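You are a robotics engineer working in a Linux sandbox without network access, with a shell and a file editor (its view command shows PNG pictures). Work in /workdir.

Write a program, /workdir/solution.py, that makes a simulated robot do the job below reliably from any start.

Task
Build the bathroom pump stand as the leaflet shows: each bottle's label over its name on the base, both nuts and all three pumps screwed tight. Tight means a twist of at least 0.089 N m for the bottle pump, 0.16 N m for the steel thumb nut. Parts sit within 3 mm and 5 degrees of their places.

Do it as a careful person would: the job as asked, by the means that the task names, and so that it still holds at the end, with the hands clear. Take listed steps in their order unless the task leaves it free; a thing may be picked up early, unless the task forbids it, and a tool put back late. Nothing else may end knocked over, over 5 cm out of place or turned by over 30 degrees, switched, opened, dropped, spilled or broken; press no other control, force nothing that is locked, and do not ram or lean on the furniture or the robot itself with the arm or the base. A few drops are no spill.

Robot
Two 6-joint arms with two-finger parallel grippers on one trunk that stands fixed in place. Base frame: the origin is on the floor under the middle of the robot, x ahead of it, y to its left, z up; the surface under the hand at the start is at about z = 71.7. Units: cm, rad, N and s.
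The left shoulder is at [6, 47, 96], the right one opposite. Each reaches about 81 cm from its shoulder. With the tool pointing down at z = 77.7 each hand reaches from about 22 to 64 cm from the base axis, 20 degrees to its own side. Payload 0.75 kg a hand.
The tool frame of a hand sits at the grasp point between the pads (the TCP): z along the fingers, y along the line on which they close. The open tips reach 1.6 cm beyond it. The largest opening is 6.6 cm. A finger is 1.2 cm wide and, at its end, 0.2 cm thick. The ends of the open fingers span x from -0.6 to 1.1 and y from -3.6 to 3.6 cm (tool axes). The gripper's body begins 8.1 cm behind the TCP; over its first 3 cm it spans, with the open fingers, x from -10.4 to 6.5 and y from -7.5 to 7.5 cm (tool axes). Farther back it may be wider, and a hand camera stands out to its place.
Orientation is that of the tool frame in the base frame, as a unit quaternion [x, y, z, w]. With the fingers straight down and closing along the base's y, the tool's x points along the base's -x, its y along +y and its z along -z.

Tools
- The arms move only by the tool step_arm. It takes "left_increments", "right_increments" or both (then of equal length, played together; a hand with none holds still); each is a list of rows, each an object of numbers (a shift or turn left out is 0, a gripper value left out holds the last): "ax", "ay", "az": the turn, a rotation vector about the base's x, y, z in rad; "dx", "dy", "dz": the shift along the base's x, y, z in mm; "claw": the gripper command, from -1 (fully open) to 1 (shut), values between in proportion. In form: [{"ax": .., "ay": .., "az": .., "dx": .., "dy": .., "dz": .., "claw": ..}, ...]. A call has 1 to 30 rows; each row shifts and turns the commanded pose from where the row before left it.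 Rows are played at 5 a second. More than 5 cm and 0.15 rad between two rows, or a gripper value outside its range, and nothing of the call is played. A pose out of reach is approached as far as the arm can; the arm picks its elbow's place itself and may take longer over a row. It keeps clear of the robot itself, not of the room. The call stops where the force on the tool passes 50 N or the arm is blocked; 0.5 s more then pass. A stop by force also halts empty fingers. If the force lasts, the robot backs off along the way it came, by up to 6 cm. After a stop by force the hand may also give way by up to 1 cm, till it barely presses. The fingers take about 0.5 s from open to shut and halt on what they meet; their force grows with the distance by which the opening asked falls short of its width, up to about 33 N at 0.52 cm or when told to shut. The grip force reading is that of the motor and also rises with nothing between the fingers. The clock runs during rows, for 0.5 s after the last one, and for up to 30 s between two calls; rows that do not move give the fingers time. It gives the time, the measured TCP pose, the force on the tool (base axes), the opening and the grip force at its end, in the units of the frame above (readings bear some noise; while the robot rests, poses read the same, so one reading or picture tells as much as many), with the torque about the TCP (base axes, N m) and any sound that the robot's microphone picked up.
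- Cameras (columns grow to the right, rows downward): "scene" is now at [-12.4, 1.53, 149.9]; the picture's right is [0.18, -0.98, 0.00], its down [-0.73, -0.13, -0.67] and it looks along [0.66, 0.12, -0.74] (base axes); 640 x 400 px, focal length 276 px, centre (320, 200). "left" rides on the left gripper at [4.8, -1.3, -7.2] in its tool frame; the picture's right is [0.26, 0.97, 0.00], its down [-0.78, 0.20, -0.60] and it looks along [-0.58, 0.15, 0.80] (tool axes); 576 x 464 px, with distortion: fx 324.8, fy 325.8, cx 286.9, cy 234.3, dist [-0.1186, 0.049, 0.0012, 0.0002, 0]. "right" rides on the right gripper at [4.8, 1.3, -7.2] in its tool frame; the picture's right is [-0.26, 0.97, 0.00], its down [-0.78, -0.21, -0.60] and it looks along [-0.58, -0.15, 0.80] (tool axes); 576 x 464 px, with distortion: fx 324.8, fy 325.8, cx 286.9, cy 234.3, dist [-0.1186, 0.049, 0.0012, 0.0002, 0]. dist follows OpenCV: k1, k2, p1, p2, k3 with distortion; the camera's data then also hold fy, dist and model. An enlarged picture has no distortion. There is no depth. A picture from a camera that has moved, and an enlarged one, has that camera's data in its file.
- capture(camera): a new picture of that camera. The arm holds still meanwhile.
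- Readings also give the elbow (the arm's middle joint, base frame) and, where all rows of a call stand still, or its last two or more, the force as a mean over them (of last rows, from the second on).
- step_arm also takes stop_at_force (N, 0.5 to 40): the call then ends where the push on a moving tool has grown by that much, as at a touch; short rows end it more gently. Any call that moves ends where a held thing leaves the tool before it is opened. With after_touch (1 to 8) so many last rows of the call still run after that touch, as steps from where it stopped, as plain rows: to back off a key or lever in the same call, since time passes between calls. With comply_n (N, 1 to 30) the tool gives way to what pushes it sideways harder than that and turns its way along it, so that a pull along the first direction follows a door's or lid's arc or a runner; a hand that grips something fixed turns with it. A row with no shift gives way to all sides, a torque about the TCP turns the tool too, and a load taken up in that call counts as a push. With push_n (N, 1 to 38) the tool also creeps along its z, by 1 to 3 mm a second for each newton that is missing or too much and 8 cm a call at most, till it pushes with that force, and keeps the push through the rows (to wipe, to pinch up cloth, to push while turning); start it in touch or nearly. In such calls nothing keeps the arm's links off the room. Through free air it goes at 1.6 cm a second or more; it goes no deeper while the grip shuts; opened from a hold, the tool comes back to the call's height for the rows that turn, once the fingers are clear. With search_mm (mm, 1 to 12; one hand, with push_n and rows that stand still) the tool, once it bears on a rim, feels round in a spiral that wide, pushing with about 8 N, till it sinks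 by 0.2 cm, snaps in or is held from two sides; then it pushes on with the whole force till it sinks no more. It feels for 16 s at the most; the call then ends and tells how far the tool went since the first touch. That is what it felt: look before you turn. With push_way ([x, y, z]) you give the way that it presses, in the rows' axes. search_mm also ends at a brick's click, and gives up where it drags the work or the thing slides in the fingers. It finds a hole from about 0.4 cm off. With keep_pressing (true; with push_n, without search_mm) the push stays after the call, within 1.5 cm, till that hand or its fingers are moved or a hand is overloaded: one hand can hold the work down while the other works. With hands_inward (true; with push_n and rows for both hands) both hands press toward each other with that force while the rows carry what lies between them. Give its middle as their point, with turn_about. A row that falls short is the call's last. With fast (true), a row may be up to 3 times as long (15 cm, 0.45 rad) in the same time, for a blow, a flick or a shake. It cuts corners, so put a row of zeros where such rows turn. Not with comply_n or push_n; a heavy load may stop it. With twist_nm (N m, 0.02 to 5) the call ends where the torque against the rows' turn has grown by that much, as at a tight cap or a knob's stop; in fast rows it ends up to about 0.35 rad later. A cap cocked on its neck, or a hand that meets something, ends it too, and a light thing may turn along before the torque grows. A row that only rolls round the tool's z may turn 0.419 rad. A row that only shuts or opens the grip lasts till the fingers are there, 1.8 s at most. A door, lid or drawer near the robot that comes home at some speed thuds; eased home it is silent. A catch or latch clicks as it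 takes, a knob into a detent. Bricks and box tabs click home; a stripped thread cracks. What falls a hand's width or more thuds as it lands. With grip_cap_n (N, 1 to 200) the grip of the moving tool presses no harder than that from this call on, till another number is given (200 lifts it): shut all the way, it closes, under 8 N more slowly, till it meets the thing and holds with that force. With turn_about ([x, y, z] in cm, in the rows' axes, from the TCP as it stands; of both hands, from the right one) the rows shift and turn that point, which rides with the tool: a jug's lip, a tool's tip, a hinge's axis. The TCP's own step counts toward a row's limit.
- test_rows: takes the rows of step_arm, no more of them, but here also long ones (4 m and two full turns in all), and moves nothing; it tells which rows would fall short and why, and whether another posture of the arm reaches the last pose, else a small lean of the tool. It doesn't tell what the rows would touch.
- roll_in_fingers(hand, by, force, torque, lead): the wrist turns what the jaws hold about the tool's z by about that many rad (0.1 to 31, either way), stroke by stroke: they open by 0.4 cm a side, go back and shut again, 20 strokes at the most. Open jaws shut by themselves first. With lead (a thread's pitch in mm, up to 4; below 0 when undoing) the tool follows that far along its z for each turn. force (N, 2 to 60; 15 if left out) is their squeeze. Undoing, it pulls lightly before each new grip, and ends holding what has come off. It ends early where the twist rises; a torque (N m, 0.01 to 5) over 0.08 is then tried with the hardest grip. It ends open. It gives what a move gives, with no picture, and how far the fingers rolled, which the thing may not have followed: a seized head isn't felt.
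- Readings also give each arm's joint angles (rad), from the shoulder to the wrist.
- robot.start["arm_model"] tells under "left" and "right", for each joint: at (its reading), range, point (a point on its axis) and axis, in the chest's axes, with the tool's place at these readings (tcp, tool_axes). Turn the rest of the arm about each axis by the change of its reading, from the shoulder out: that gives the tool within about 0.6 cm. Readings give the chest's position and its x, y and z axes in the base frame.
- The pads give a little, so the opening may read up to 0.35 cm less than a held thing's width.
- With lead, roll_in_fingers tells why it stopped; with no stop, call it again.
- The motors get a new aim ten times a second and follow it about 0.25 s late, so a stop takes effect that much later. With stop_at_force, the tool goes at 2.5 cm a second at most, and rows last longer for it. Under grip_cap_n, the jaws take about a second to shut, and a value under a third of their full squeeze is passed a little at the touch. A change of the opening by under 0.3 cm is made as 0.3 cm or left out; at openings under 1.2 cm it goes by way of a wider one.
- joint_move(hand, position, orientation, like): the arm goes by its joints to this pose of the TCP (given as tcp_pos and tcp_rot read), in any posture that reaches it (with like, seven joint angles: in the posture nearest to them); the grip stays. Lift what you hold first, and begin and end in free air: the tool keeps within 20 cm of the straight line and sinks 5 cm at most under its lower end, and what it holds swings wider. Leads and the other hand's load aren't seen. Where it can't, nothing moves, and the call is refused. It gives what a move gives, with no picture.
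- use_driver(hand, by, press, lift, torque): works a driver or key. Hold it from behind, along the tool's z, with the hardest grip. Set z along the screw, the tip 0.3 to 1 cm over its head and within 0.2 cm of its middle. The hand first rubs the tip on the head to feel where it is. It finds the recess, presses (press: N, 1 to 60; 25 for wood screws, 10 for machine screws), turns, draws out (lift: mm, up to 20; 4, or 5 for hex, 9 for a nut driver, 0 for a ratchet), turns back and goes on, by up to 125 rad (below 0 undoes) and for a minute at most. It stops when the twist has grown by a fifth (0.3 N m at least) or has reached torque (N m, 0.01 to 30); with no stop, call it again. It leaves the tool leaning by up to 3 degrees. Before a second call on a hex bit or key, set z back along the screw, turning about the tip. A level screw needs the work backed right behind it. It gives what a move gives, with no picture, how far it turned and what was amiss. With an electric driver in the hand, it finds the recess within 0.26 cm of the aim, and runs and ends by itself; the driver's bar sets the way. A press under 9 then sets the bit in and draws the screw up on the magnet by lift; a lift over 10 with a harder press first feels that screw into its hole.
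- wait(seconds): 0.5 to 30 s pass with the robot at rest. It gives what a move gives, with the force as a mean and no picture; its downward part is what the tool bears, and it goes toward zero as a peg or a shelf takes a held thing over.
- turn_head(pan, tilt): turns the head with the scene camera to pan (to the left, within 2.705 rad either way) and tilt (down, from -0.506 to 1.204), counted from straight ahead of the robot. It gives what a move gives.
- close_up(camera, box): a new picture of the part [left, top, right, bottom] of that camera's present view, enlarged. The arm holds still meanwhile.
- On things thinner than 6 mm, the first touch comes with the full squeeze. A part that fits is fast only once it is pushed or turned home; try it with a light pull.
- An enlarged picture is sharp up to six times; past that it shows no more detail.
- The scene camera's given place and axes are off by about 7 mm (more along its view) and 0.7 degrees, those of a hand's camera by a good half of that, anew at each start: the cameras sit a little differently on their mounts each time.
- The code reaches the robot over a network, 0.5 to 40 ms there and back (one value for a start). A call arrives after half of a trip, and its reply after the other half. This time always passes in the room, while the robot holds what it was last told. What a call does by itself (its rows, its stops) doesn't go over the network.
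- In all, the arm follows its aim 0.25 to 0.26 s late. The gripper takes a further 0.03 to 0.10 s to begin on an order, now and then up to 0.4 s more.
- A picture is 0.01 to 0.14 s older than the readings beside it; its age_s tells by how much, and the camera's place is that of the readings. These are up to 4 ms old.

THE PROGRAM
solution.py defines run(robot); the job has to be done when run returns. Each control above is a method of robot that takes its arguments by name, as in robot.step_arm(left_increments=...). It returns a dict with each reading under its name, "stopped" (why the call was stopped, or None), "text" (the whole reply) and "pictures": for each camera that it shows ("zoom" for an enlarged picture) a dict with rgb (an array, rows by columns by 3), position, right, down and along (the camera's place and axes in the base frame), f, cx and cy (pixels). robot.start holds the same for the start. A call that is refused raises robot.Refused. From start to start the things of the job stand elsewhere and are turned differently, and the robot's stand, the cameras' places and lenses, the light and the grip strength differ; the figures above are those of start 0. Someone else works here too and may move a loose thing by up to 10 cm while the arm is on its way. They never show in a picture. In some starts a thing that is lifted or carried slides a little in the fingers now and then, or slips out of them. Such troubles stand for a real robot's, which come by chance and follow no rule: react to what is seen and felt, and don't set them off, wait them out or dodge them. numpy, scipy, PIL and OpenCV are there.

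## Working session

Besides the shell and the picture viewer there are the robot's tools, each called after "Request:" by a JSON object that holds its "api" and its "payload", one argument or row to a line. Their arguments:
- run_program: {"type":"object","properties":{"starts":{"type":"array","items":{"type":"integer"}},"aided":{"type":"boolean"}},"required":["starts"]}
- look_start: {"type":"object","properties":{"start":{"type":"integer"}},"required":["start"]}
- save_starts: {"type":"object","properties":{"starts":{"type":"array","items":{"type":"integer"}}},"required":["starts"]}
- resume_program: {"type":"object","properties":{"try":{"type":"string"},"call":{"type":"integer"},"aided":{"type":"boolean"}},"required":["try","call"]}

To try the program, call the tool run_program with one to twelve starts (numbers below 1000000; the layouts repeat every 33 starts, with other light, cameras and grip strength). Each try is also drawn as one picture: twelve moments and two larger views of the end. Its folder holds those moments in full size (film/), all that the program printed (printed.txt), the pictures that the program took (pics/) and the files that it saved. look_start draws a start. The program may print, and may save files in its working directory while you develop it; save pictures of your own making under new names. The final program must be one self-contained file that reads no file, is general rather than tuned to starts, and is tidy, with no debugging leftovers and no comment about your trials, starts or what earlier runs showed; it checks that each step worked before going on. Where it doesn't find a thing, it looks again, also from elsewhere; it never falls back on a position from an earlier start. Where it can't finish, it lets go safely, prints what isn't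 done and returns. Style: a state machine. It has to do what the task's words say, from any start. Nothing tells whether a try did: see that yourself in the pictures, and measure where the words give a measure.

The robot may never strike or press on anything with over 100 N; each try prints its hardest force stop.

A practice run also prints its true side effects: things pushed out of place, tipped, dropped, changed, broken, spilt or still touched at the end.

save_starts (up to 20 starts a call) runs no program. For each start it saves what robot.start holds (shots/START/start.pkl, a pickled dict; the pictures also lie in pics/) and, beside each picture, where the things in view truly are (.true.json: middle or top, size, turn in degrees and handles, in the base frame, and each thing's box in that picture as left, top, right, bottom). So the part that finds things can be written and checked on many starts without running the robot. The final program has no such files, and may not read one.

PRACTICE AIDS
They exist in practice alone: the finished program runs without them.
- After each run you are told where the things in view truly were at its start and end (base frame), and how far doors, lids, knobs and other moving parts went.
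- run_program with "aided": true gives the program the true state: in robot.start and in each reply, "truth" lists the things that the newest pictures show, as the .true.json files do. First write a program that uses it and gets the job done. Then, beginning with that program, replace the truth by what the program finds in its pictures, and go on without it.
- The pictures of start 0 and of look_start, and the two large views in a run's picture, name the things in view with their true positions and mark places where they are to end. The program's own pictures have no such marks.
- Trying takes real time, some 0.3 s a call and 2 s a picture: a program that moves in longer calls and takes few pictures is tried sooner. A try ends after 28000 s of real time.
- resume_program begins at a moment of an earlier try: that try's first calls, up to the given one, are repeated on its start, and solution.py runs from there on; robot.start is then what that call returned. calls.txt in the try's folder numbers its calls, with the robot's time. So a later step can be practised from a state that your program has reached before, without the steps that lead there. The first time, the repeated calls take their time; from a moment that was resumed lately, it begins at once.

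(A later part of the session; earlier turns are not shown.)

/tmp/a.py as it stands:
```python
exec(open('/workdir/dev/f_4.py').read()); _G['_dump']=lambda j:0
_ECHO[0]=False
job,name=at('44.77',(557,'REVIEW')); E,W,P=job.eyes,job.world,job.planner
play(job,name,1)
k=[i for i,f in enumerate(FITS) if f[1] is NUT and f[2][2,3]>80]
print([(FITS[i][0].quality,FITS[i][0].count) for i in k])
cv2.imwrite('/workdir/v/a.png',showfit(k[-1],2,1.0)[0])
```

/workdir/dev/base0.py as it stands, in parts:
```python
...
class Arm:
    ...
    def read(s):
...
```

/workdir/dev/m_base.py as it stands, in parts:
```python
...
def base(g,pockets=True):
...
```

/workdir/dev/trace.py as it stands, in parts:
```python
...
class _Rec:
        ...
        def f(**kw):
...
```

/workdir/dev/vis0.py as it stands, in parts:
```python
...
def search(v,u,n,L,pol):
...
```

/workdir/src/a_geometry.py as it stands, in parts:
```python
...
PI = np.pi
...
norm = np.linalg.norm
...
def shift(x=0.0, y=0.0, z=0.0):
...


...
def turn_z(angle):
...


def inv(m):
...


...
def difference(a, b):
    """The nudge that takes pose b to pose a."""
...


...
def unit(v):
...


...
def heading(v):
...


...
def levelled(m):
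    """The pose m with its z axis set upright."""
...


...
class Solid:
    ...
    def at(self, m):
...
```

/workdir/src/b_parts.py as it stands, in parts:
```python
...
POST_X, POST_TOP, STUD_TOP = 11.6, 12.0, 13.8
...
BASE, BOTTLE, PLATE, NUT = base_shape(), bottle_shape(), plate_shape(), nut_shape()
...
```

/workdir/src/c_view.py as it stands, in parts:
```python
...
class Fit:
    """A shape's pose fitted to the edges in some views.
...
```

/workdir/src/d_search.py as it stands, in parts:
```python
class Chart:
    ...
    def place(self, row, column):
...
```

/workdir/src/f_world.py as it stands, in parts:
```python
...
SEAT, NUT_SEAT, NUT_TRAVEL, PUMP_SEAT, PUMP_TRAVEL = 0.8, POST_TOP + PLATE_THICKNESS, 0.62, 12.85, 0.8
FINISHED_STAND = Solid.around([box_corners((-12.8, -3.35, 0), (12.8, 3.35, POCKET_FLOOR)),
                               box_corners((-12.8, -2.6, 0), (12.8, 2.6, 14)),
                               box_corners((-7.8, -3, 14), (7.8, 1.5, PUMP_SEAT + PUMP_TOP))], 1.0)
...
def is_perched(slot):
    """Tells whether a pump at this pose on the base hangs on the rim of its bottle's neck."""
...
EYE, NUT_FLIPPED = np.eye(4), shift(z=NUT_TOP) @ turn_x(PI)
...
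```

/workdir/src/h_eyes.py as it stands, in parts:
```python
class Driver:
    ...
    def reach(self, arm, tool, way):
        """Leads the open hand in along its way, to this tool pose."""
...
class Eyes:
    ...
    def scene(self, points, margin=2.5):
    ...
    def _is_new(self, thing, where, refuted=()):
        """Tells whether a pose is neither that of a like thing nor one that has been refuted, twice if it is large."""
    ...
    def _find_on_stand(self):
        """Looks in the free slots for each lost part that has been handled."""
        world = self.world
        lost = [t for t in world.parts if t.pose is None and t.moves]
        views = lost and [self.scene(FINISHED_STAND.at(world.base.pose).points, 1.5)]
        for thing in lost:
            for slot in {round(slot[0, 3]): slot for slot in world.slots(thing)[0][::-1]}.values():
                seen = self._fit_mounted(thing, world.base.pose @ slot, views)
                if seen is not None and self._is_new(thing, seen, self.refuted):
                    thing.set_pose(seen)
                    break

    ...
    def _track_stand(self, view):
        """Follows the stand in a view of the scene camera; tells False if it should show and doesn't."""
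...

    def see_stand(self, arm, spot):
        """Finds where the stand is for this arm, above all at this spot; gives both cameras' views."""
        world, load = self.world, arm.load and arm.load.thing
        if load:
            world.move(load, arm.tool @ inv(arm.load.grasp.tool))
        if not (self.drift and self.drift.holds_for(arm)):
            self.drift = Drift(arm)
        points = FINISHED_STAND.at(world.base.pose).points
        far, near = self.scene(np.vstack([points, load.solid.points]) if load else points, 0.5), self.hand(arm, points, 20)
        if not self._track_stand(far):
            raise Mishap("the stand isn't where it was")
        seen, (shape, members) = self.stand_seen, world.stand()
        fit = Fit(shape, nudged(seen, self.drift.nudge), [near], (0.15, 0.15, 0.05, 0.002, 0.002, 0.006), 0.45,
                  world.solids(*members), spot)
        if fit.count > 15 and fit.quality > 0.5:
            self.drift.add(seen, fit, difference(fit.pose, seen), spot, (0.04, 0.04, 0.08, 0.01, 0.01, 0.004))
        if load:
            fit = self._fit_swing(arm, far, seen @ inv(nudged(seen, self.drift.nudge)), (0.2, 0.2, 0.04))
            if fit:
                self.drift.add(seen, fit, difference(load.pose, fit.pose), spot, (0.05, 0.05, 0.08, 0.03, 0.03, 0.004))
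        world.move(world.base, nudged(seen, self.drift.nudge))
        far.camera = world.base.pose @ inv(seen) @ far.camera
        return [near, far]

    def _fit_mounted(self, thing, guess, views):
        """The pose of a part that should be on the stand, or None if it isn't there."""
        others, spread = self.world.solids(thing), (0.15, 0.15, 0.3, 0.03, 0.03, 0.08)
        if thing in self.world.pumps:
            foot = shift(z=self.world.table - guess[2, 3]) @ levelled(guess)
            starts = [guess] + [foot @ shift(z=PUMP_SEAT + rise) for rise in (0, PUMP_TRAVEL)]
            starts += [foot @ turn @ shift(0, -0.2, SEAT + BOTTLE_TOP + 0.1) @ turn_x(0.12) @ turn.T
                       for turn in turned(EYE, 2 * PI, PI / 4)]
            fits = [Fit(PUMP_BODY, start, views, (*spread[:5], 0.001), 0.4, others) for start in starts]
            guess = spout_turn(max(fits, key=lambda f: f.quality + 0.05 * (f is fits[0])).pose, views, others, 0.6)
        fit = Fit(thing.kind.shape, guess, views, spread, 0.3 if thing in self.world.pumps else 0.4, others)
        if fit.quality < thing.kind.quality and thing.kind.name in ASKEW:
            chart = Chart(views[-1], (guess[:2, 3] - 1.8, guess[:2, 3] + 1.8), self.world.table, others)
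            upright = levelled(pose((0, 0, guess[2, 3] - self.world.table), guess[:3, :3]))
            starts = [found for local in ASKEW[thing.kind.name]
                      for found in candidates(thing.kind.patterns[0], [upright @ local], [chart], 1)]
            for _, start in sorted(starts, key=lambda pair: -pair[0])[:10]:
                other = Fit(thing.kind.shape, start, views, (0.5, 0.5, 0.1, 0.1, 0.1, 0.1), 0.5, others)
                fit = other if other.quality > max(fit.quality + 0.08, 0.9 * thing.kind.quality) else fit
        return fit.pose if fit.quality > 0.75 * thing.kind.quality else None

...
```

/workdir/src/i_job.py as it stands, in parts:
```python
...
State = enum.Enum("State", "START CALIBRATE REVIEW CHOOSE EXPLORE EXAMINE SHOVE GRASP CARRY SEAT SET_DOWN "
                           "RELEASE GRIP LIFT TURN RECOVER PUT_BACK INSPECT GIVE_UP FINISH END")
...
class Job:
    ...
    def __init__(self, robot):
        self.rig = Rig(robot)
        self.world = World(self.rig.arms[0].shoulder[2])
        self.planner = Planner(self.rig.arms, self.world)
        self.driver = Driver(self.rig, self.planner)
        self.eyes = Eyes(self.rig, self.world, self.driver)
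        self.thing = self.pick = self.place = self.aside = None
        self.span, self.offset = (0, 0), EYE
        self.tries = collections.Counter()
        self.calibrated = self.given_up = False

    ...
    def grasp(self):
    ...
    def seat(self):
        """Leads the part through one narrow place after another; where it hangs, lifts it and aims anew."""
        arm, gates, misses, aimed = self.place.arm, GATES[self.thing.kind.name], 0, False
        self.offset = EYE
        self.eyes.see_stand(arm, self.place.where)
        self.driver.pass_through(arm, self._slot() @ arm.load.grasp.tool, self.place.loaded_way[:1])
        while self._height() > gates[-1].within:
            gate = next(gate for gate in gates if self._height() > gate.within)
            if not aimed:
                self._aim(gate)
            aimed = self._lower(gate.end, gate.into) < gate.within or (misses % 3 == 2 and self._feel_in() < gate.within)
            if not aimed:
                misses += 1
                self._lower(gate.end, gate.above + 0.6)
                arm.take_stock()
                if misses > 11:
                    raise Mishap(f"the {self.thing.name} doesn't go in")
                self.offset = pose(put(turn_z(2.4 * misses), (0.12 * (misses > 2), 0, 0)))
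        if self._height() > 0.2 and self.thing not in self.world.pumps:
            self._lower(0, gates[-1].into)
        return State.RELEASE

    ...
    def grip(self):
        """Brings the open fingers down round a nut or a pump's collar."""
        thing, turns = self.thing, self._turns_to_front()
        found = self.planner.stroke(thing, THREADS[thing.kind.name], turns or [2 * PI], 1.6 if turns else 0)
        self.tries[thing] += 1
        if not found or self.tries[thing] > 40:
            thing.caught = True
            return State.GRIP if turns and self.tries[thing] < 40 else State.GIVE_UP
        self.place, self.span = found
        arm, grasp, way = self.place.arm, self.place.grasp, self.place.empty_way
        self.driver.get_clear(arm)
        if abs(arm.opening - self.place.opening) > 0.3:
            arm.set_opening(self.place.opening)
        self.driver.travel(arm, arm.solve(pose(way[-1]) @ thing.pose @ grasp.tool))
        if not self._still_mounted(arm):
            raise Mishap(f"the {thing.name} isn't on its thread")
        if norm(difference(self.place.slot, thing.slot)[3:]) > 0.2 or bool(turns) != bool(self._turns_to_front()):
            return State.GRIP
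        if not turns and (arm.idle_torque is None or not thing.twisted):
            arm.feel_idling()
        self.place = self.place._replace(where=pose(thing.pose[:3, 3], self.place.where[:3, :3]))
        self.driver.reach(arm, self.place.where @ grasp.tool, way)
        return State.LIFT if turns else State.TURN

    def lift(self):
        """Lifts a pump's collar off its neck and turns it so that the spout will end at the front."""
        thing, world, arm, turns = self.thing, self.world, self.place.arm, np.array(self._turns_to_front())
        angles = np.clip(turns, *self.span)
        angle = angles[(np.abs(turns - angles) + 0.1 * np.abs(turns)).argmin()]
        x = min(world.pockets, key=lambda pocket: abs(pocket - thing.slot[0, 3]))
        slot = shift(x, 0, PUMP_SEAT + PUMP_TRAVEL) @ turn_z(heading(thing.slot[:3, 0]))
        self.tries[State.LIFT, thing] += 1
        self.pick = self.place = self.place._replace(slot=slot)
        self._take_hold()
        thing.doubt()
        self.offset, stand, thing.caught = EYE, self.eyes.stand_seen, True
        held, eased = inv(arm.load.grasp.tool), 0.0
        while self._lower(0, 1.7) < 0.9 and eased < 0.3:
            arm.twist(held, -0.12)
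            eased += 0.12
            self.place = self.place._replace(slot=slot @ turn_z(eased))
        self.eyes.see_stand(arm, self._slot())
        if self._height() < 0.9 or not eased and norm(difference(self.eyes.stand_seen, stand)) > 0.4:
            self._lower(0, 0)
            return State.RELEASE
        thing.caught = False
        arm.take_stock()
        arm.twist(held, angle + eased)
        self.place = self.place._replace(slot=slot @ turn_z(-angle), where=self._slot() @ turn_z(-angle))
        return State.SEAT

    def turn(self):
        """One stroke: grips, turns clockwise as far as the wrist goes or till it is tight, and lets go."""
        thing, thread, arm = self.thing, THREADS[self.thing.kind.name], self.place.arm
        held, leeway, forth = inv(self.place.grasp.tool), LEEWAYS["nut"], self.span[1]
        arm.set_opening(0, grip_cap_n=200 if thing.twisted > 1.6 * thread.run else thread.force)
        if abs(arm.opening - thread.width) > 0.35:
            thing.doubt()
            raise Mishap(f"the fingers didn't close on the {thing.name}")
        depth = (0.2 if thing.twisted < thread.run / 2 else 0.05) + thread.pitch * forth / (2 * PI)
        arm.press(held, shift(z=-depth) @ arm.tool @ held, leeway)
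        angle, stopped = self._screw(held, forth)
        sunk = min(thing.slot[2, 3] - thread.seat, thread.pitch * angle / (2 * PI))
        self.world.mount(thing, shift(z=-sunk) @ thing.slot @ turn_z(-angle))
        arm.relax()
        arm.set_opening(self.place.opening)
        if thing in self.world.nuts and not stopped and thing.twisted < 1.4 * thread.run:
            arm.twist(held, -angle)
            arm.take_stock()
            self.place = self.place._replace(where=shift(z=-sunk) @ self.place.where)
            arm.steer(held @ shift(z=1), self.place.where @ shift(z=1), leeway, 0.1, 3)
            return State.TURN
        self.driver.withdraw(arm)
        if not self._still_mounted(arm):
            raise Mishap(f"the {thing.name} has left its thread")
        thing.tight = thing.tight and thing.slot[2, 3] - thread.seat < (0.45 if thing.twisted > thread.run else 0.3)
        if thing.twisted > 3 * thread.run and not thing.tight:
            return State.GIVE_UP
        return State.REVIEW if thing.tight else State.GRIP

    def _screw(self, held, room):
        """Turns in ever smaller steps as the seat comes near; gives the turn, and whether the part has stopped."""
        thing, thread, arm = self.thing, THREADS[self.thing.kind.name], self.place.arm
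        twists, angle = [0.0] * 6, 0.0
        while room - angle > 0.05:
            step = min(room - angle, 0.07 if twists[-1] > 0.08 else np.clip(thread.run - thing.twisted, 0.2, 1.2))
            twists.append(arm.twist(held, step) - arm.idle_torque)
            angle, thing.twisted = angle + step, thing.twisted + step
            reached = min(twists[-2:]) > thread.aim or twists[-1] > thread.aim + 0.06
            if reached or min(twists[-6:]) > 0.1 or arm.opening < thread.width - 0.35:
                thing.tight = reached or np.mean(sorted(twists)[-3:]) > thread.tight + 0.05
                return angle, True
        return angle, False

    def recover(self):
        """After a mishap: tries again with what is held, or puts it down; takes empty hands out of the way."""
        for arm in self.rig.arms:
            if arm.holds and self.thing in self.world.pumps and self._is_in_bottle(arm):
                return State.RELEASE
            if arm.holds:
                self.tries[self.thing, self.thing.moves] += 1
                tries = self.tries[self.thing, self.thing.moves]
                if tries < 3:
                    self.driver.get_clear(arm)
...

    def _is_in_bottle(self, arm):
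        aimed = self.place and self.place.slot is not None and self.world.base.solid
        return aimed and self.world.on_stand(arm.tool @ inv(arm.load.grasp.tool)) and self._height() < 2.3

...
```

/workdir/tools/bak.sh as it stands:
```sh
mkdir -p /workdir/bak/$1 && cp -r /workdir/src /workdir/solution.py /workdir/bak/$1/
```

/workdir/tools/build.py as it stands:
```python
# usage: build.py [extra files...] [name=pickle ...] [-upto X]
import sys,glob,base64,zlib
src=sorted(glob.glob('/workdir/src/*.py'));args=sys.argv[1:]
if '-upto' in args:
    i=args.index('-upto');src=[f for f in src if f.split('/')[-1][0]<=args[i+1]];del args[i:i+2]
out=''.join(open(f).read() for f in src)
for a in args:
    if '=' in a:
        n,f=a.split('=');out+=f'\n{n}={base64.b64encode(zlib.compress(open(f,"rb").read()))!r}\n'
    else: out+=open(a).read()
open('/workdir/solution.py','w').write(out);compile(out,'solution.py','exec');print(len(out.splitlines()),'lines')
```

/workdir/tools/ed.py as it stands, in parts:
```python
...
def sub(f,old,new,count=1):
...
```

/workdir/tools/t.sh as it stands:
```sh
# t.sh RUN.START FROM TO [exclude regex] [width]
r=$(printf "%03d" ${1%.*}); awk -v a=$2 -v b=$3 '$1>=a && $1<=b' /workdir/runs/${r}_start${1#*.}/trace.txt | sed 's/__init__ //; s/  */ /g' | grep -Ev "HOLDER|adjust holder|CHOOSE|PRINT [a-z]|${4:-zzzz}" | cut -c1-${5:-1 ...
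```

View /workdir/v/a.png

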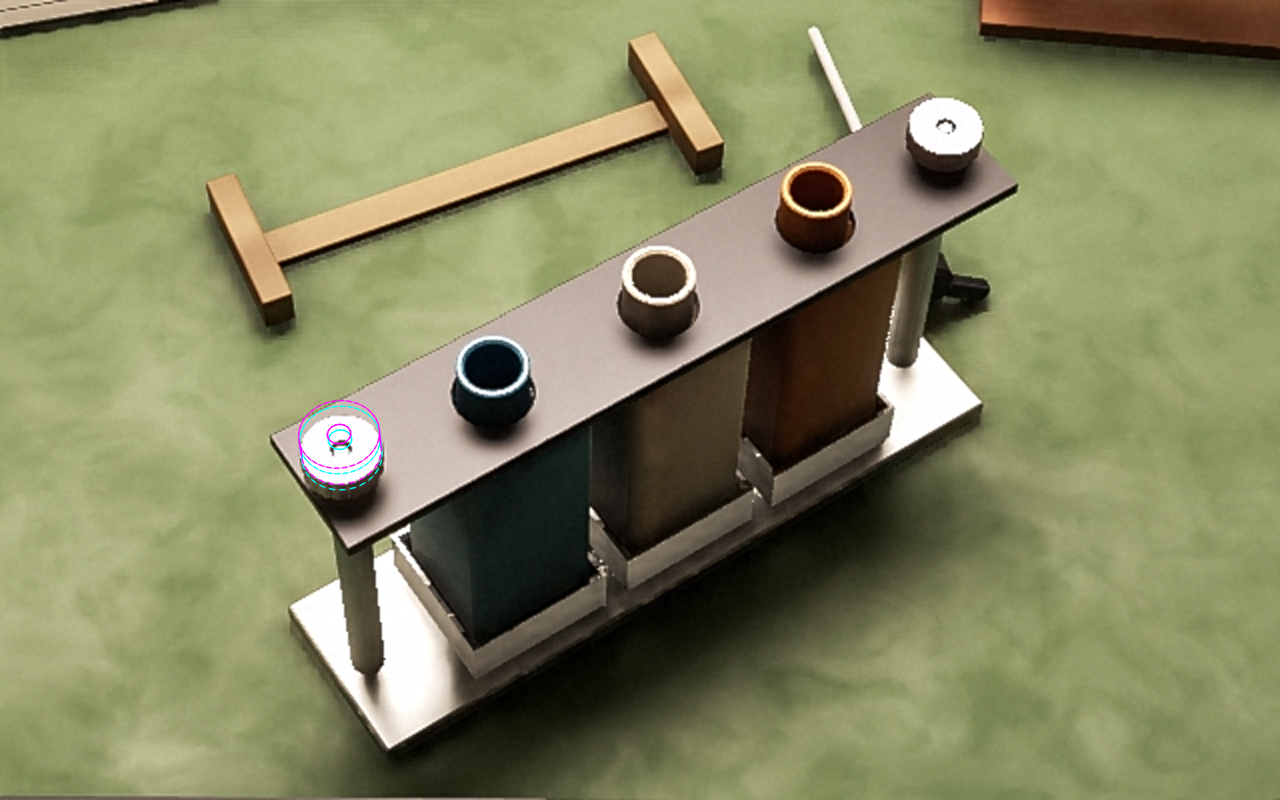

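```bash
cd /workdir && cat > /tmp/e.py <<'E'
exec(open('/workdir/tools/ed.py').read())
sub('h','''        if thing in self.world.pumps:
            foot = shift(z=self.world.table - guess[2, 3]) @ levelled(guess)
            starts''','''        foot = shift(z=self.world.table - guess[2, 3]) @ levelled(guess)
        if thing in self.world.nuts:
            starts = [guess] + [foot @ shift(z=NUT_SEAT + rise) for rise in (0, NUT_TRAVEL / 2, NUT_TRAVEL)]
            fits = [Fit(NUT, start, views, spread, 0.4, others) for start in starts]
            guess = starts[np.argmax([f.quality + 0.08 * (f is fits[0]) for f in fits])]
        if thing in self.world.pumps:
            starts''')
sub('h','''                if seen is not None and self._is_new(thing, seen, self.refuted):
''','''                if seen is None and thing.twisted > 2 * PI:
                    seen = world.base.pose @ slot
                if seen is not None and self._is_new(thing, seen, self.refuted):
''')
E
python3 /tmp/e.py; python3 /tmp/a.py | tail -1;  for r in 33 34 35 36 37 41 43 44; do python3 tools/tq.py $r 2>/dev/null| grep -v "base0 \|base1 \|base-1 \|base-0 \|basenan" | sed "s/^/$r /"; done | cut -c1-120
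```

```text
[(np.float64(0.20588235294117646), 68), (np.float64(0.35294117647058826), 68), (np.float64(0.9411764705882353), 68), (np.float64(0.9411764705882353), 68), (np.float64(0.3382352941176471), 68), (np.float64(0.9411764705882353), 68)]
33 4 551 nut1 37.9 T grip32.9 i0.11 base-9 slipnan | -3 -3 -8 0 15 23 16 22 37
33 4 768 pump1 12.7 T grip12.6 i0.09 base-4 slip2 | -3 1 -3 4 8 7 9 12 26
33 4 1202 pump0 12.8 T grip12.3 i0.11 base-4 slip7 | 24
34 4 404 nut0 38.3 T grip33.0 i0.11 base-9 slipnan | 0 -2 -4 -2 1 6 27 22 33
34 4 688 nut1 37.7 T grip32.7 i0.09 base-7 slipnan | -1 -2 0 -4 -1 5 31 25 33
34 4 865 pump2 12.7 T grip11.6 i0.10 base-3 slip1 | -6 4 2 3 4 12 16 13 30
37 3 650 nut0 38.1 T grip33.4 i0.14 base-4 slipnan | -5 6 1 6 -1 3 24 24 42
37 3 820 pump2 12.6 T grip19.4 i0.12 base-2 slip1 | -5 0 -4 1 1 5 17 12 30
37 3 984 pump1 12.6 T grip19.4 i0.12 base-2 slip1 | -1 2 2 3 5 7 17 19 25
37 14 986 pump0 12.7 T grip19.3 i0.08 base-2 slip2 | 3 -1 -2 -0 -3 3 7 4 43
37 15 1116 pump2 12.7 T grip19.9 i0.13 base-5 slip4 | -3 -2 3 -3 1 -3 1 3 51
41 34 609 nut0 37.9 T grip32.6 i0.10 base-2 slipnan | -2 -1 -2 -0 -1 4 22 32 33
41 34 959 pump2 12.6 T grip19.1 i0.11 base-3 slip1 | -2 -3 2 9 12 15 17 16 33
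41 34 1131 pump0 12.6 T grip19.2 i0.12 base-2 slip1 | -9 -6 4 8 8 16 18 17 37
41 52 1092 pump0 12.8 T grip18.8 i0.13 base-3 slip7 | 31
43 33 386 nut0 38.0 T grip33.1 i0.11 base-3 slipnan | 5 1 3 -2 3 16 25 26 34
43 33 723 pump0 12.7 T grip18.4 i0.10 base-5 slip1 | -4 -2 -5 -3 -3 -5 7 4 32
43 33 879 pump2 12.8 T grip19.4 i0.10 base-9 slip1 | 36
44 74 397 nut0 38.2 T grip32.0 i0.14 base-13 slipnan | -2 -1 2 14 23 20 23 22 18
44 74 870 pump1 12.7 T grip19.2 i0.11 base-2 slip2 | 11 13 27
```

```bash
cd /workdir && grep " stroke " runs/044_start77/trace.txt | cut -c1-120; cat runs/04[134]_start*/trace.txt | grep " stroke nut" | awk '{print $7}' | sort | uniq -c;  sh tools/t.sh 44.74 140 152 'find |fit<' 200; sh tools/t.sh 44.82 405 470 'find |fit<' 200 | head -50
```

```text
 307    355  stroke nut1 r w2.4 t0 o1.4 c0.0 slot-12 [-0.1  5.6] for [6.28] 
 467    514  stroke nut0 r w2.4 t0 o1.4 c0.0 slot12 [-0.   5.7] for [6.28] 
     75 t0
 141 209 see_stand (44.07,18.49,72.92 y-105.5 t0.0) ERR[ 0.07 -0.21 0.02] y-105 t0 drift[ 0.05 0.09 -0.01] -0.21 
 143 210 see_load (45.51,24.34,76.86 y-105.6 t0.4) ERR[ 0.15 -0.37 0.06] y-105 t1 open2.15 
 145 210 see_stand (44.09,18.46,72.90 y-105.6 t0.0) ERR[ 0.09 -0.24 -0. ] y-105 t0 drift[ 0.07 0.06 -0.03] -0.31 
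 146 212 steer 1 steps, miss d[-0.04 0.05 -0.10|0.8 0.2 -0.4] 
 147 213 press miss d[-0.02 -0.00 0.07|1.0 0.5 -0.2] F[-9.7, 8.2, 1.0] 
 147 213 lower to 0.50 at 0.57 
 148 214 press miss d[-0.02 -0.01 0.38|1.1 0.6 -0.3] F[-12.6, 10.9, 3.3] 
 148 214 lower to -0.30 at 0.08 
 148 214 RELEASE shampoo
 150 216 !! RELEASE shampoo Mishap('the arm has no straight way to its aim') @ line<pass_through<release
 150 216 RECOVER shampoo
 152 221 REVIEW shampoo
 405 445 route nut1 None 
 405 445 blockers nut1: ['holder'] 
 405 445 route holder aside l w5.0 t60 o1.6 c2.4 @52,-18 -> l w5.0 t60 o1.6 c0.3 @37,44 cpu15
 405 445 GRASP holder
 411 471 steer 1 steps, miss d[-0.02 -0.03 -0.00|-0.1 -0.7 0.8] 
 414 475 steer 2 steps, miss d[0.06 0.02 -0.01|-1.1 -0.0 -0.3] 
 415 476 set_opening left 0.0 -> 4.94 grip32.3 
 416 477 CARRY holder
 417 477 see_load (47.10,-18.08,74.30 y100.2 t3.9) ERR[ 0.14 -0.34 0.64] y-79 t7 open4.94 
 420 484 see_load (37.53,45.05,74.65 y71.0 t10.7) ERR[ 0.85 -0.27 0.2 ] y-108 t11 open4.94 
 420 484 route holder held aside bold - -> l w5.0 t74 o1.6 c0.5 @45,48 
 420 484 CARRY holder
 421 484 see_load (37.51,45.09,74.63 y70.9 t10.9) ERR[ 0.83 -0.25 0.18] y-108 t11 open4.94 
 424 488 see_load (44.49,48.67,74.10 y100.5 t9.0) ERR[ 0.85 -0.35 0.08] y-79 t8 open4.94 
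 424 488 route holder held aside bold None 
 424 488 route holder held aside bold None 
 424 488 !! CARRY holder Mishap('there is no place for the holder') @ _replan<carry
 424 488 RECOVER holder
 431 490 CARRY holder
 432 490 see_load (44.54,49.25,76.04 y100.9 t13.8) ERR[ 0.86 -0.3 -0.06] y-78 t13 open4.94 
 432 490 route holder held aside bold None 
 432 490 route holder held aside bold None 
 432 490 !! CARRY holder Mishap('there is no place for the holder') @ _replan<carry
 432 490 RECOVER holder
 439 493 CARRY holder
 440 493 see_load (44.52,49.27,78.45 y100.8 t13.6) ERR[ 0.84 -0.26 0.05] y-78 t13 open4.94 
 440 493 route holder held aside bold None 
 440 493 route holder held aside bold None 
 440 493 !! CARRY holder Mishap('there is no place for the holder') @ _replan<carry
 440 493 RECOVER holder
 440 493 PUT_BACK holder
 442 502 RELEASE holder
 445 505 EXAMINE holder
 450 514 examine holder (51.38,-17.05,72.14 y99.8 t0.3) ERR[ 0.2 -0.37 -0.21] y-80 t0 w0.00 frontTrue 
 450 514 EXAMINE pump2
 454 518 examine pump2 (58.56,-11.72,73.74 y95.4 t88.9) ERR[ 0.25 -0.46 -0.21] y-175 t90 w0.00 frontTrue 
 454 518 route nut1 None 
 454 518 blockers nut1: ['holder'] 
 454 518 route holder aside r w5.0 t0 o1.6 c0.3 @51,-17 -> r w5.0 t0 o1.6 c0.3 @37,-40 
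 454 518 GRASP holder
 458 523 steer 0 steps, miss d[-0.11 -0.06 -0.07|0.2 0.2 -0.0] 
 462 527 steer 3 steps, miss d[-0.03 -0.06 -0.01|-0.6 0.1 0.4] 
 463 529 set_opening right 0.0 -> 4.94 grip31.7 
 464 531 CARRY holder
 465 531 see_load (51.23,-17.24,75.06 y99.7 t0.9) ERR[ 0.2 -0.49 0.21] y-80 t1 open4.94 
 467 534 see_load (36.91,-39.87,75.90 y9.6 t1.1) ERR[-0.06 -0.2 0.15] y-170 t1 open4.94 
 467 534 SET_DOWN holder
 469 536 steer 1 steps, miss d[0.13 -0.05 0.03|-0.0 0.4 -0.2] 
 470 538 press miss d[0.16 -0.04 0.23|0.1 -0.0 -0.5] F[1.9, -1.0, 8.4] 
 470 538 RELEASE holder
```

```bash
cd /workdir && sh tools/t.sh 44.78 975 1076 'find |fit<|see_stand' 200 | head -70
```

```text
 979 1008 steer 3 steps, miss d[-0.02 -0.02 0.05|-0.2 -0.0 -0.2] 
 980 1009 press miss d[0.29 -0.20 1.00|-0.1 -0.3 -0.3] F[-5.1, 7.1, 10.9] 
 980 1009 lower to -0.30 at 0.70 
 981 1026 feel_in 0.64 clock: 1025.7 left_tcp_pos: [38.52, 10.71, 88.35] left_tcp_rot: [0.039, 0.995, 0.004, 0.088] left_wrist_force: [5.3, -5.9, 6.8] left_mean force: [-1.13, 1.61, 7 
 982 1027 press miss d[-0.10 -0.03 0.08|-0.0 -0.1 -0.3] F[7.9, -8.5, -2.6] 
 982 1027 lower to 1.80 at 1.88 
 984 1027 see_load (37.82,11.21,87.41 y-94.3 t3.9) ERR[-0.28 -0.14 0.37] y-93 t5 open2.92 
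 990 1031 steer 4 steps, miss d[0.06 -0.05 -0.09|0.3 -0.7 -0.5] 
 991 1033 press miss d[0.14 -0.16 0.97|-0.1 -0.3 0.3] F[-6.0, 7.0, 11.0] 
 991 1033 lower to -0.30 at 0.67 
 992 1034 press miss d[-0.12 -0.04 -0.11|-0.4 -0.1 0.6] F[1.7, -3.9, -4.6] 
 992 1034 lower to 1.80 at 1.69 
 994 1034 see_load (37.91,11.11,87.20 y-93.8 t4.5) ERR[-0.31 -0.21 0.26] y-92 t6 open2.92 
 999 1038 steer 3 steps, miss d[-0.01 0.01 0.16|-0.1 -0.1 -0.1] 
1000 1039 press miss d[0.23 -0.18 0.94|-0.0 -0.3 0.2] F[-4.5, 6.6, 10.3] 
1000 1039 lower to -0.30 at 0.64 
1001 1041 press miss d[0.02 -0.10 0.11|-0.7 -0.4 0.4] F[6.7, -10.2, -1.4] 
1001 1041 lower to 1.80 at 1.91 
1003 1041 see_load (37.90,11.25,87.45 y-93.6 t4.6) ERR[-0.31 -0.08 0.31] y-92 t6 open2.92 
1010 1046 steer 5 steps, miss d[-0.04 -0.05 -0.17|-0.3 0.3 0.4] 
1011 1048 press miss d[0.34 -0.07 0.95|0.2 -0.6 -0.4] F[-4.0, 6.2, 10.4] 
1011 1048 lower to -0.30 at 0.65 
1012 1064 feel_in 0.61 clock: 1064.3 left_tcp_pos: [38.2, 10.49, 88.3] left_tcp_rot: [0.034, 0.979, 0.003, 0.201] left_wrist_force: [3.9, -4.0, 5.7] left_mean force: [-1.04, 0.79, 7.9 
1013 1066 press miss d[-0.26 0.21 -0.22|0.3 0.5 0.6] F[5.2, -5.2, -5.9] 
1013 1066 lower to 1.80 at 1.58 
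1015 1066 see_load (37.64,11.32,87.10 y-93.4 t2.9) ERR[-0.31 -0.12 0.24] y-92 t4 open2.92 
1020 1069 steer 3 steps, miss d[0.00 -0.01 0.08|0.3 -0.8 0.5] 
1021 1070 press miss d[0.18 -0.21 0.94|0.1 -0.4 0.1] F[-5.1, 7.0, 11.7] 
1021 1070 lower to -0.30 at 0.64 
1022 1072 press miss d[-0.01 -0.01 -0.19|-0.4 -0.1 1.0] F[3.1, -5.2, -4.9] 
1022 1072 lower to 1.80 at 1.61 
1024 1072 see_load (38.02,11.24,87.10 y-92.8 t4.6) ERR[-0.31 -0.14 0.27] y-91 t6 open2.92 
1031 1077 steer 5 steps, miss d[0.08 0.08 0.01|0.2 -0.5 -0.5] 
1032 1078 press miss d[0.29 -0.16 0.98|-0.5 -0.7 0.5] F[-5.4, 8.4, 12.4] 
1032 1078 lower to -0.30 at 0.68 
1033 1080 press miss d[-0.02 -0.08 0.02|-0.7 -0.4 -0.3] F[4.0, -6.6, -3.8] 
1033 1080 lower to 1.80 at 1.82 
1035 1080 see_load (37.80,11.21,87.30 y-94.2 t2.7) ERR[-0.34 -0.17 0.23] y-93 t4 open2.92 
1041 1084 steer 4 steps, miss d[0.04 0.03 0.15|0.7 0.1 0.3] 
1042 1086 press miss d[0.35 -0.09 0.90|-0.3 -1.1 -0.3] F[-0.9, -0.2, 15.3] 
1042 1086 lower to -0.30 at 0.60 
1043 1103 feel_in 0.60 clock: 1102.7 left_tcp_pos: [38.28, 10.59, 88.2] left_tcp_rot: [0.044, 0.958, -0.021, 0.284] left_wrist_force: [-4.4, -2.4, 11.9] left_mean force: [-2.26, -1.37 
1044 1104 press miss d[0.32 0.42 -0.46|0.4 0.4 0.8] F[-1.0, -1.6, -7.0] 
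1044 1104 lower to 1.80 at 1.34 
1046 1104 see_load (38.23,11.53,86.87 y-93.6 t4.8) ERR[-0.31 -0.09 0.24] y-91 t7 open2.92 
1053 1109 steer 5 steps, miss d[0.18 -0.05 0.04|-0.3 -0.3 -0.2] 
1054 1110 press miss d[0.24 -0.13 0.99|0.3 -0.1 -0.4] F[-6.3, 7.4, 12.6] 
1054 1110 lower to -0.30 at 0.69 
1055 1112 press miss d[-0.05 0.04 -0.16|-0.1 0.3 -0.3] F[2.4, -6.6, -6.1] 
1055 1112 lower to 1.80 at 1.64 
1057 1112 see_load (37.98,11.40,87.11 y-94.0 t2.2) ERR[-0.34 -0.15 0.14] y-92 t4 open2.92 
1064 1117 steer 5 steps, miss d[0.06 -0.06 -0.07|0.5 0.5 0.6] 
1065 1119 press miss d[0.16 -0.15 0.79|-0.3 -0.7 0.3] F[-1.2, 0.3, 12.0] 
1065 1119 lower to -0.30 at 0.49 
1066 1121 press miss d[-0.18 -0.13 -0.05|-0.9 -0.3 -0.8] F[3.7, -8.8, -3.3] 
1066 1121 lower to 1.80 at 1.75 
1068 1121 see_load (37.66,11.10,87.25 y-95.0 t2.0) ERR[-0.47 -0.09 0.22] y-93 t1 open2.92 
1071 1122 steer 1 steps, miss d[-0.01 0.07 -0.14|0.3 -0.0 0.1] 
1072 1124 press miss d[0.21 -0.08 0.98|0.1 -0.9 0.5] F[-6.7, 6.2, 13.6] 
1072 1124 lower to -0.30 at 0.68 
1073 1140 feel_in 0.55 clock: 1140.3 left_tcp_pos: [37.88, 10.7, 88.02] left_tcp_rot: [0.038, 0.944, -0.026, 0.328] left_wrist_force: [-5.6, -2.0, 7.0] left_mean force: [-2.2, -1.64, 
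1074 1142 press miss d[0.14 0.37 -0.60|0.4 0.6 -0.1] F[0.9, -7.1, -8.7] 
1074 1142 lower to 1.80 at 1.20 
1074 1142 !! SEAT pump2 Mishap("the pump doesn't go in") @ seat
1074 1142 RECOVER pump2
1074 1142 RELEASE pump2
```

```bash
cd /workdir && sh tools/t.sh 44.78 895 975 'find |fit<|see_stand|press|steer' 170 | head -60;echo; sh tools/t.sh 44.78 1075 1110 'find |fit<|see_stand|press|steer' 170 | head -30; echo;  sh tools/t.sh 44.78 1208 1275 'find |fit<|see_stand|press|steer|twist' 170 | head -40; python3 tools/pic.py 44.78 983,984,993,994,1080,1079 0.7 3
```

```text
 897 930 examine pump2 (37.79,-20.86,73.49 y-30.6 t100.2) ERR[ 0.14 -0.08 0.04] y21 t100 w0.00 frontTrue 
 897 930 route pump2 r w3.0 t41 o2.2 c0.2 @38,-21 -> r w3.0 t60 o0.8 c2.8 slot-6 
 897 930 GRASP pump2
 900 935 adjust pump2 True (37.88,-20.80,73.54 y-30.7 t99.8) ERR[ 0.23 -0.03 0.07] y21 t100 
 903 940 set_opening right 0.0 -> 2.92 grip32.8 
 904 942 CARRY pump2
 906 942 see_load (38.03,-20.90,76.69 y-30.7 t98.9) ERR[ 0.28 -0.12 0.08] y20 t100 open2.92 
 909 947 see_load (37.84,11.51,98.31 y-171.1 t0.3) ERR[-0.28 -0.09 0.21] y-173 t1 open2.92 
 909 947 SEAT pump2
 914 948 see_load (37.85,11.14,96.74 y-170.9 t0.5) ERR[-0.28 -0.07 0.23] y-172 t1 open2.92 
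 922 955 lower to 9.30 at 9.17 
 923 956 lower to 7.60 at 7.32 
 924 960 lower to 1.70 at 1.55 
 925 962 lower to -0.30 at 0.70 
 926 964 lower to 1.80 at 1.88 
 928 964 see_load (37.87,11.31,87.35 y-171.1 t0.5) ERR[-0.26 -0.05 0.26] y-173 t0 open2.92 
 936 970 lower to -0.30 at 0.21 
 936 970 RELEASE pump2
 941 974 fit_mounted pump2 (-6.17,-0.21,13.92 y-75.6 t0.8) TRUE z13.7 y-77 t0 
 941 974 GRIP pump2
 941 974 stroke pump2 l w3.0 t0 o1.4 c0.0 slot-6 [-3.4 2.3] for [-1.35 4.93] 
 945 983 fit_mounted pump2 (-6.17,-0.12,13.74 y-76.5 t1.1) TRUE z13.7 y-77 t0 
 947 986 LIFT pump2
 948 988 set_opening left 0.0 -> 2.92 grip33.4 
 949 989 lower to 1.70 at 1.76 
 952 991 twist -1.36 torque -0.16 z87.19 
 952 991 SEAT pump2
 957 992 see_load (37.84,11.29,87.09 y-94.7 t0.4) ERR[-0.26 -0.15 0.29] y-94 t0 open2.92 
 962 996 lower to -0.30 at 0.70 
 963 998 lower to 1.80 at 1.85 
 965 998 see_load (38.10,11.13,87.35 y-94.5 t4.1) ERR[-0.1 -0.13 0.31] y-94 t6 open2.92 
 971 1002 lower to -0.30 at 0.74 
 972 1004 lower to 1.80 at 1.70 
 974 1004 see_load (38.00,11.26,87.20 y-93.7 t3.2) ERR[-0.17 -0.12 0.34] y-93 t5 open2.92 

1079 1146 fit_mounted pump2 (-6.41,0.12,14.23 y3.2 t6.9) TRUE z14.3 y5 t8 
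1079 1146 GRIP pump2
1079 1146 stroke pump2 l w3.0 t7 o1.4 c0.0 slot-6 [-2. 3.7] for [ 0.03 -6.26] 
1082 1149 fit_mounted pump2 (-6.38,0.10,14.25 y2.8 t8.8) TRUE z14.3 y5 t8 
1087 1155 LIFT pump2
1088 1157 set_opening left 0.0 -> 2.92 grip32.6 
1089 1158 lower to 1.70 at 1.66 
1092 1160 twist 0.02 torque 0.16 z87.12 
1092 1160 SEAT pump2
1097 1160 see_load (38.10,11.10,87.09 y-93.4 t0.8) ERR[-0.2 -0.23 0.29] y-92 t1 open2.92 
1102 1164 lower to -0.30 at 0.62 
1103 1166 lower to 1.80 at 1.93 
1105 1166 see_load (38.12,11.16,87.43 y-93.9 t4.0) ERR[-0.09 -0.18 0.29] y-93 t6 open2.92 
1110 1170 lower to -0.30 at 0.76 

1208 1304 lower to 1.80 at 1.30 
1208 1304 !! SEAT pump2 Mishap("the pump doesn't go in") @ seat
1208 1304 RECOVER pump2
1208 1304 RELEASE pump2
1213 1308 fit_mounted pump2 (-6.33,0.10,14.18 y4.7 t7.3) TRUE z14.3 y7 t8 
1213 1308 GRIP pump2
1213 1308 stroke pump2 l w3.0 t7 o1.4 c0.0 slot-6 [-2. 3.8] for [ 0.05 -6.23] 
1216 1310 fit_mounted pump2 (-6.36,0.21,14.02 y4.4 t9.1) TRUE z14.3 y7 t8 
1218 1314 LIFT pump2
1219 1315 set_opening left 0.0 -> 2.92 grip32.5 
1220 1317 lower to 1.70 at 1.84 
1223 1318 SEAT pump2
1228 1319 see_load (37.98,11.20,87.30 y-94.2 t0.8) ERR[-0.22 -0.22 0.29] y-94 t1 open2.92 
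1235 1325 lower to -0.30 at 0.23 
1235 1325 RELEASE pump2
1240 1328 fit_mounted pump2 (-6.29,-0.11,13.72 y2.7 t1.2) TRUE z13.7 y3 t0 
1240 1328 GRIP pump2
1240 1328 stroke pump2 l w3.0 t0 o1.4 c0.0 slot-6 [-2.1 3.7] for [6.28] 
1243 1330 fit_mounted pump2 (-6.30,-0.09,13.65 y2.6 t1.6) TRUE z13.7 y3 t0 
1256 1343 TURN pump2
1257 1344 set_opening left 0.0 -> 2.95 grip19.4 
1262 1349 screw 3.70 False total 3.7 tight False idle 0.104 
1267 1353 fit_mounted pump2 (-6.13,-0.09,13.53 y151.4 t1.3) TRUE z13.5 y151 t0 
1267 1353 GRIP pump2
1267 1353 stroke pump2 l w3.0 t0 o1.4 c0.0 slot-6 [-2.6 3.1] for [6.28] 
1270 1356 fit_mounted pump2 (-6.24,-0.14,13.50 y151.0 t0.6) TRUE z13.5 y151 t0 Traceback (most recent call last):
  File "/workdir/tools/pic.py", line 8, in <module>
    f=glob.glob(f'{run}/pics/{M[int(n)]:03d}_*.png')
                              ~^^^^^^^^
KeyError: 1080
```

View /workdir/v/a.png

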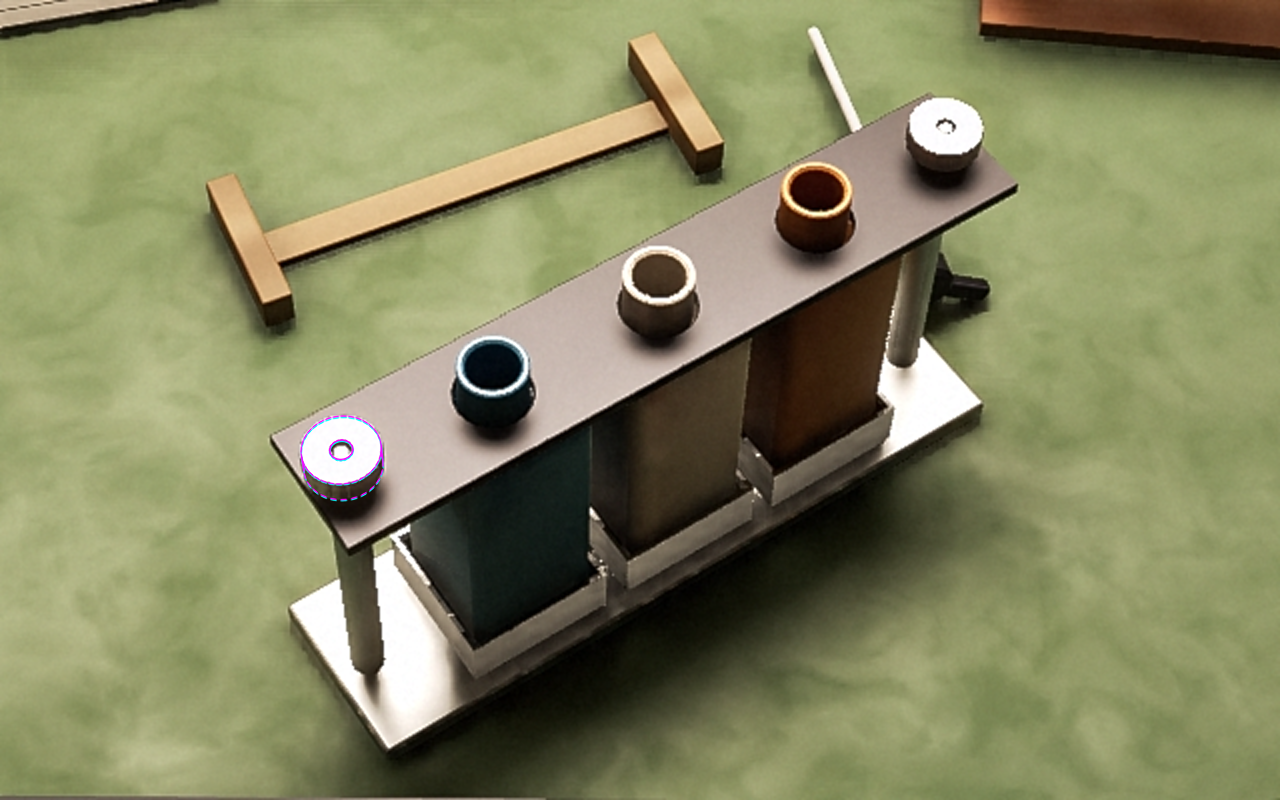

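```bash
cd /workdir && cat > /tmp/s.py <<'E'
import glob,re,numpy as np
R=[]
for d in sorted(glob.glob('runs/04[134]_*')+glob.glob('runs/037_*')):
    L=[l for l in open(d+'/trace.txt') if 'fit<' not in l]
    for i,l in enumerate(L):
        p=l.split()
        if len(p)>3 and p[2]=='LIFT':
            m=[x for x in L[i-14:i] if 'fit_mounted' in x][-1]
            x,y,z,_,t=map(float,re.search(r'\(([-\d.]+),([-\d.]+),([-\d.]+) y([-\d.]+) t([\d.]+)',m).groups())
            j=next(k for k in range(i,len(L)) if L[k].split()[2] in('RELEASE','FINISH'))
            h=[float(x.split()[6]) for x in L[i:j] if 'lower to -0.30' in x]
            R.append((d[5:],p[0],x-round(x/6.25)*6.25,y,t,len(h)))
for lo,hi in((0,.05),(.05,.08),(.08,.11),(.11,.15),(.15,1)):
    s=[r[5] for r in R if lo<=np.hypot(r[2],r[3])<hi and r[4]<4];print(lo,hi,len(s),sorted(s))
print('perched',[r[5] for r in R if r[4]>=4])
print([r for r in R if r[5]>3])
E
python3 /tmp/s.py | cut -c1-900
```

```text
0 0.05 23 [1, 1, 1, 1, 1, 1, 1, 1, 1, 1, 1, 1, 1, 1, 1, 1, 1, 1, 2, 2, 2, 2, 3]
0.05 0.08 18 [0, 1, 1, 1, 1, 1, 1, 1, 1, 1, 1, 1, 1, 2, 2, 2, 2, 3]
0.08 0.11 24 [1, 1, 1, 1, 1, 1, 1, 1, 1, 1, 1, 1, 1, 1, 1, 1, 1, 2, 2, 2, 2, 2, 2, 6]
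0.11 0.15 28 [1, 1, 1, 1, 1, 1, 1, 1, 1, 1, 1, 1, 1, 1, 1, 1, 1, 1, 2, 2, 2, 2, 3, 3, 3, 3, 3, 12]
0.15 1 14 [0, 0, 1, 1, 1, 1, 1, 1, 1, 1, 1, 2, 3, 3]
perched [1, 1, 1, 1, 1, 3, 12, 1, 2]
[('043_start42', '1052', -0.07000000000000028, -0.06, 1.1, 6), ('044_start78', '947', 0.08000000000000007, -0.12, 1.1, 12), ('044_start78', '1087', -0.1299999999999999, 0.1, 8.8, 12)]
```

```bash
cd /workdir && cat > /tmp/e.py <<'E'
exec(open('/workdir/tools/ed.py').read())
sub('i','''                if misses > 11:
''','''                if misses > (3 if self._is_in_bottle(arm) else 11):
''')
sub('i','''            if arm.holds and self.thing in self.world.pumps and self._is_in_bottle(arm):''','''            if arm.holds and self._is_in_bottle(arm):''')
sub('i','''        aimed = self.place and self.place.slot is not None and self.world.base.solid
''','''        aimed = self.thing in self.world.pumps and self.place and self.place.slot is not None and self.world.base.solid
''')
sub('i','''        x = min(world.pockets, key=lambda pocket: abs(pocket - thing.slot[0, 3]))
        slot = shift(x, 0, PUMP_SEAT + PUMP_TRAVEL) @ turn_z(heading(thing.slot[:3, 0]))
''','''        neck = np.array([min(world.pockets, key=lambda pocket: abs(pocket - thing.slot[0, 3])), 0.0])
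        neck += -0.1 * unit(thing.slot[:2, 2]) if is_perched(thing.slot) else 0.6 * (seen[:2, 3] - neck)
        slot = shift(*neck, PUMP_SEAT + PUMP_TRAVEL) @ turn_z(heading(thing.slot[:3, 0]))
''')
sub('i','''        angles = np.clip(turns, *self.span)
''','''        angles, seen = np.clip(turns, *self.span), inv(world.base.pose) @ thing.pose
''')
E
python3 /tmp/e.py; grep -n "def is_perched" -A5 src/f_world.py; grep -n "def lift" -A95 src/i_job.py | sed -n 1,30p; grep -n "^def unit" -A3 src/a_geometry.py
```

```text
23:def is_perched(slot):
24-    """Tells whether a pump at this pose on the base hangs on the rim of its bottle's neck."""
25-    return slot[2, 2] > 0.95 and slot[2, 3] + 3 * norm(slot[:2, 2]) > PUMP_SEAT + PUMP_TRAVEL + 0.6
26-
27-
28-class Kind:
404:    def lift(self):
405-        """Lifts a pump's collar off its neck and turns it so that the spout will end at the front."""
406-        thing, world, arm, turns = self.thing, self.world, self.place.arm, np.array(self._turns_to_front())
407-        angles, seen = np.clip(turns, *self.span), inv(world.base.pose) @ thing.pose
408-        angle = angles[(np.abs(turns - angles) + 0.1 * np.abs(turns)).argmin()]
409-        neck = np.array([min(world.pockets, key=lambda pocket: abs(pocket - thing.slot[0, 3])), 0.0])
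410-        neck += -0.1 * unit(thing.slot[:2, 2]) if is_perched(thing.slot) else 0.6 * (seen[:2, 3] - neck)
411-        slot = shift(*neck, PUMP_SEAT + PUMP_TRAVEL) @ turn_z(heading(thing.slot[:3, 0]))
412-        self.tries[State.LIFT, thing] += 1
413-        self.pick = self.place = self.place._replace(slot=slot)
414-        self._take_hold()
415-        thing.doubt()
416-        self.offset, stand, thing.caught = EYE, self.eyes.stand_seen, True
417-        held, eased = inv(arm.load.grasp.tool), 0.0
418-        while self._lower(0, 1.7) < 0.9 and eased < 0.3:
419-            arm.twist(held, -0.12)
420-            eased += 0.12
421-            self.place = self.place._replace(slot=slot @ turn_z(eased))
422-        self.eyes.see_stand(arm, self._slot())
423-        if self._height() < 0.9 or not eased and norm(difference(self.eyes.stand_seen, stand)) > 0.4:
424-            self._lower(0, 0)
425-            return State.RELEASE
426-        thing.caught = False
427-        arm.take_stock()
428-        arm.twist(held, angle + eased)
429-        self.place = self.place._replace(slot=slot @ turn_z(-angle), where=self._slot() @ turn_z(-angle))
430-        return State.SEAT
431-
432-    def turn(self):
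433-        """One stroke: grips, turns clockwise as far as the wrist goes or till it is tight, and lets go."""
87:def unit(v):
88-    return v / (norm(v, axis=-1, keepdims=True) + 1e-12)
89-
90-
```

```bash
cd /workdir && cat > /tmp/e.py <<'E'
exec(open('/workdir/tools/ed.py').read())
sub('h','''    def see_stand(self, arm, spot):
''','''    def stand_stays(self, since):
        """Tells whether the scene camera still sees the stand at a pose in which it saw it before."""
        found = self._track_stand(self.scene(FINISHED_STAND.at(self.world.base.pose).points, 0.5))
        return found and norm(difference(self.stand_seen, since) * (1, 1, 1, 0, 0, POST_X)) < 0.35

    def see_stand(self, arm, spot):
''')
sub('i','''        if thing in self.world.nuts and not stopped and thing.twisted < 1.4 * thread.run:
''','''        goes_on = thing in self.world.nuts and not stopped and thing.twisted < 1.4 * thread.run
        if goes_on and self.eyes.stand_stays(self.stand_at_grip):
''')
sub('i','''        self.driver.reach(arm, self.place.where @ grasp.tool, way)
        return State.LIFT''','''        self.stand_at_grip = self.eyes.stand_seen
        self.driver.reach(arm, self.place.where @ grasp.tool, way)
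        return State.LIFT''')
sub('i','''        self.offset, stand, thing.caught = EYE, self.eyes.stand_seen, True
''','''        self.offset, thing.caught = EYE, True
''')
sub('i','''difference(self.eyes.stand_seen, stand)) > 0.4''','''difference(self.eyes.stand_seen, self.stand_at_grip)) > 0.4''')
sub('i','''self.place = self.aside = None
''','''self.place = self.aside = self.stand_at_grip = None
''')
sub('i','''                thing.tight = reached or np.mean(sorted(twists)[-3:]) > thread.tight + 0.05
''','''                self.tries[State.TURN, thing] += 1
                margin = 0.05 / self.tries[State.TURN, thing]
                thing.tight = reached or np.mean(sorted(twists)[-3:]) > thread.tight + margin
''')
E
python3 /tmp/e.py
sh tools/bak.sh j; python3 tools/build.py dev/trace.py; sh tools/t.sh 44.74 128 150 'find |fit<|steer|press|see_' 200
```

```text
3053 lines
 128 191 route shampoo l w2.3 t40 o2.2 c1.0 @72,33 -> l w2.3 t40 o2.2 c1.1 slot-6 
 128 191 GRASP shampoo
 132 198 adjust shampoo True (71.99,32.77,72.75 y91.1 t0.4) ERR[ 0.19 -0.49 -0.05] y91 t0 
 135 202 set_opening left 0.0 -> 2.15 grip32.2 
 136 204 CARRY shampoo
 139 209 SEAT shampoo
 147 213 lower to 0.50 at 0.57 
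 148 214 lower to -0.30 at 0.08 
 148 214 RELEASE shampoo
 150 216 !! RELEASE shampoo Mishap('the arm has no straight way to its aim') @ line<pass_through<release
 150 216 RECOVER shampoo
```

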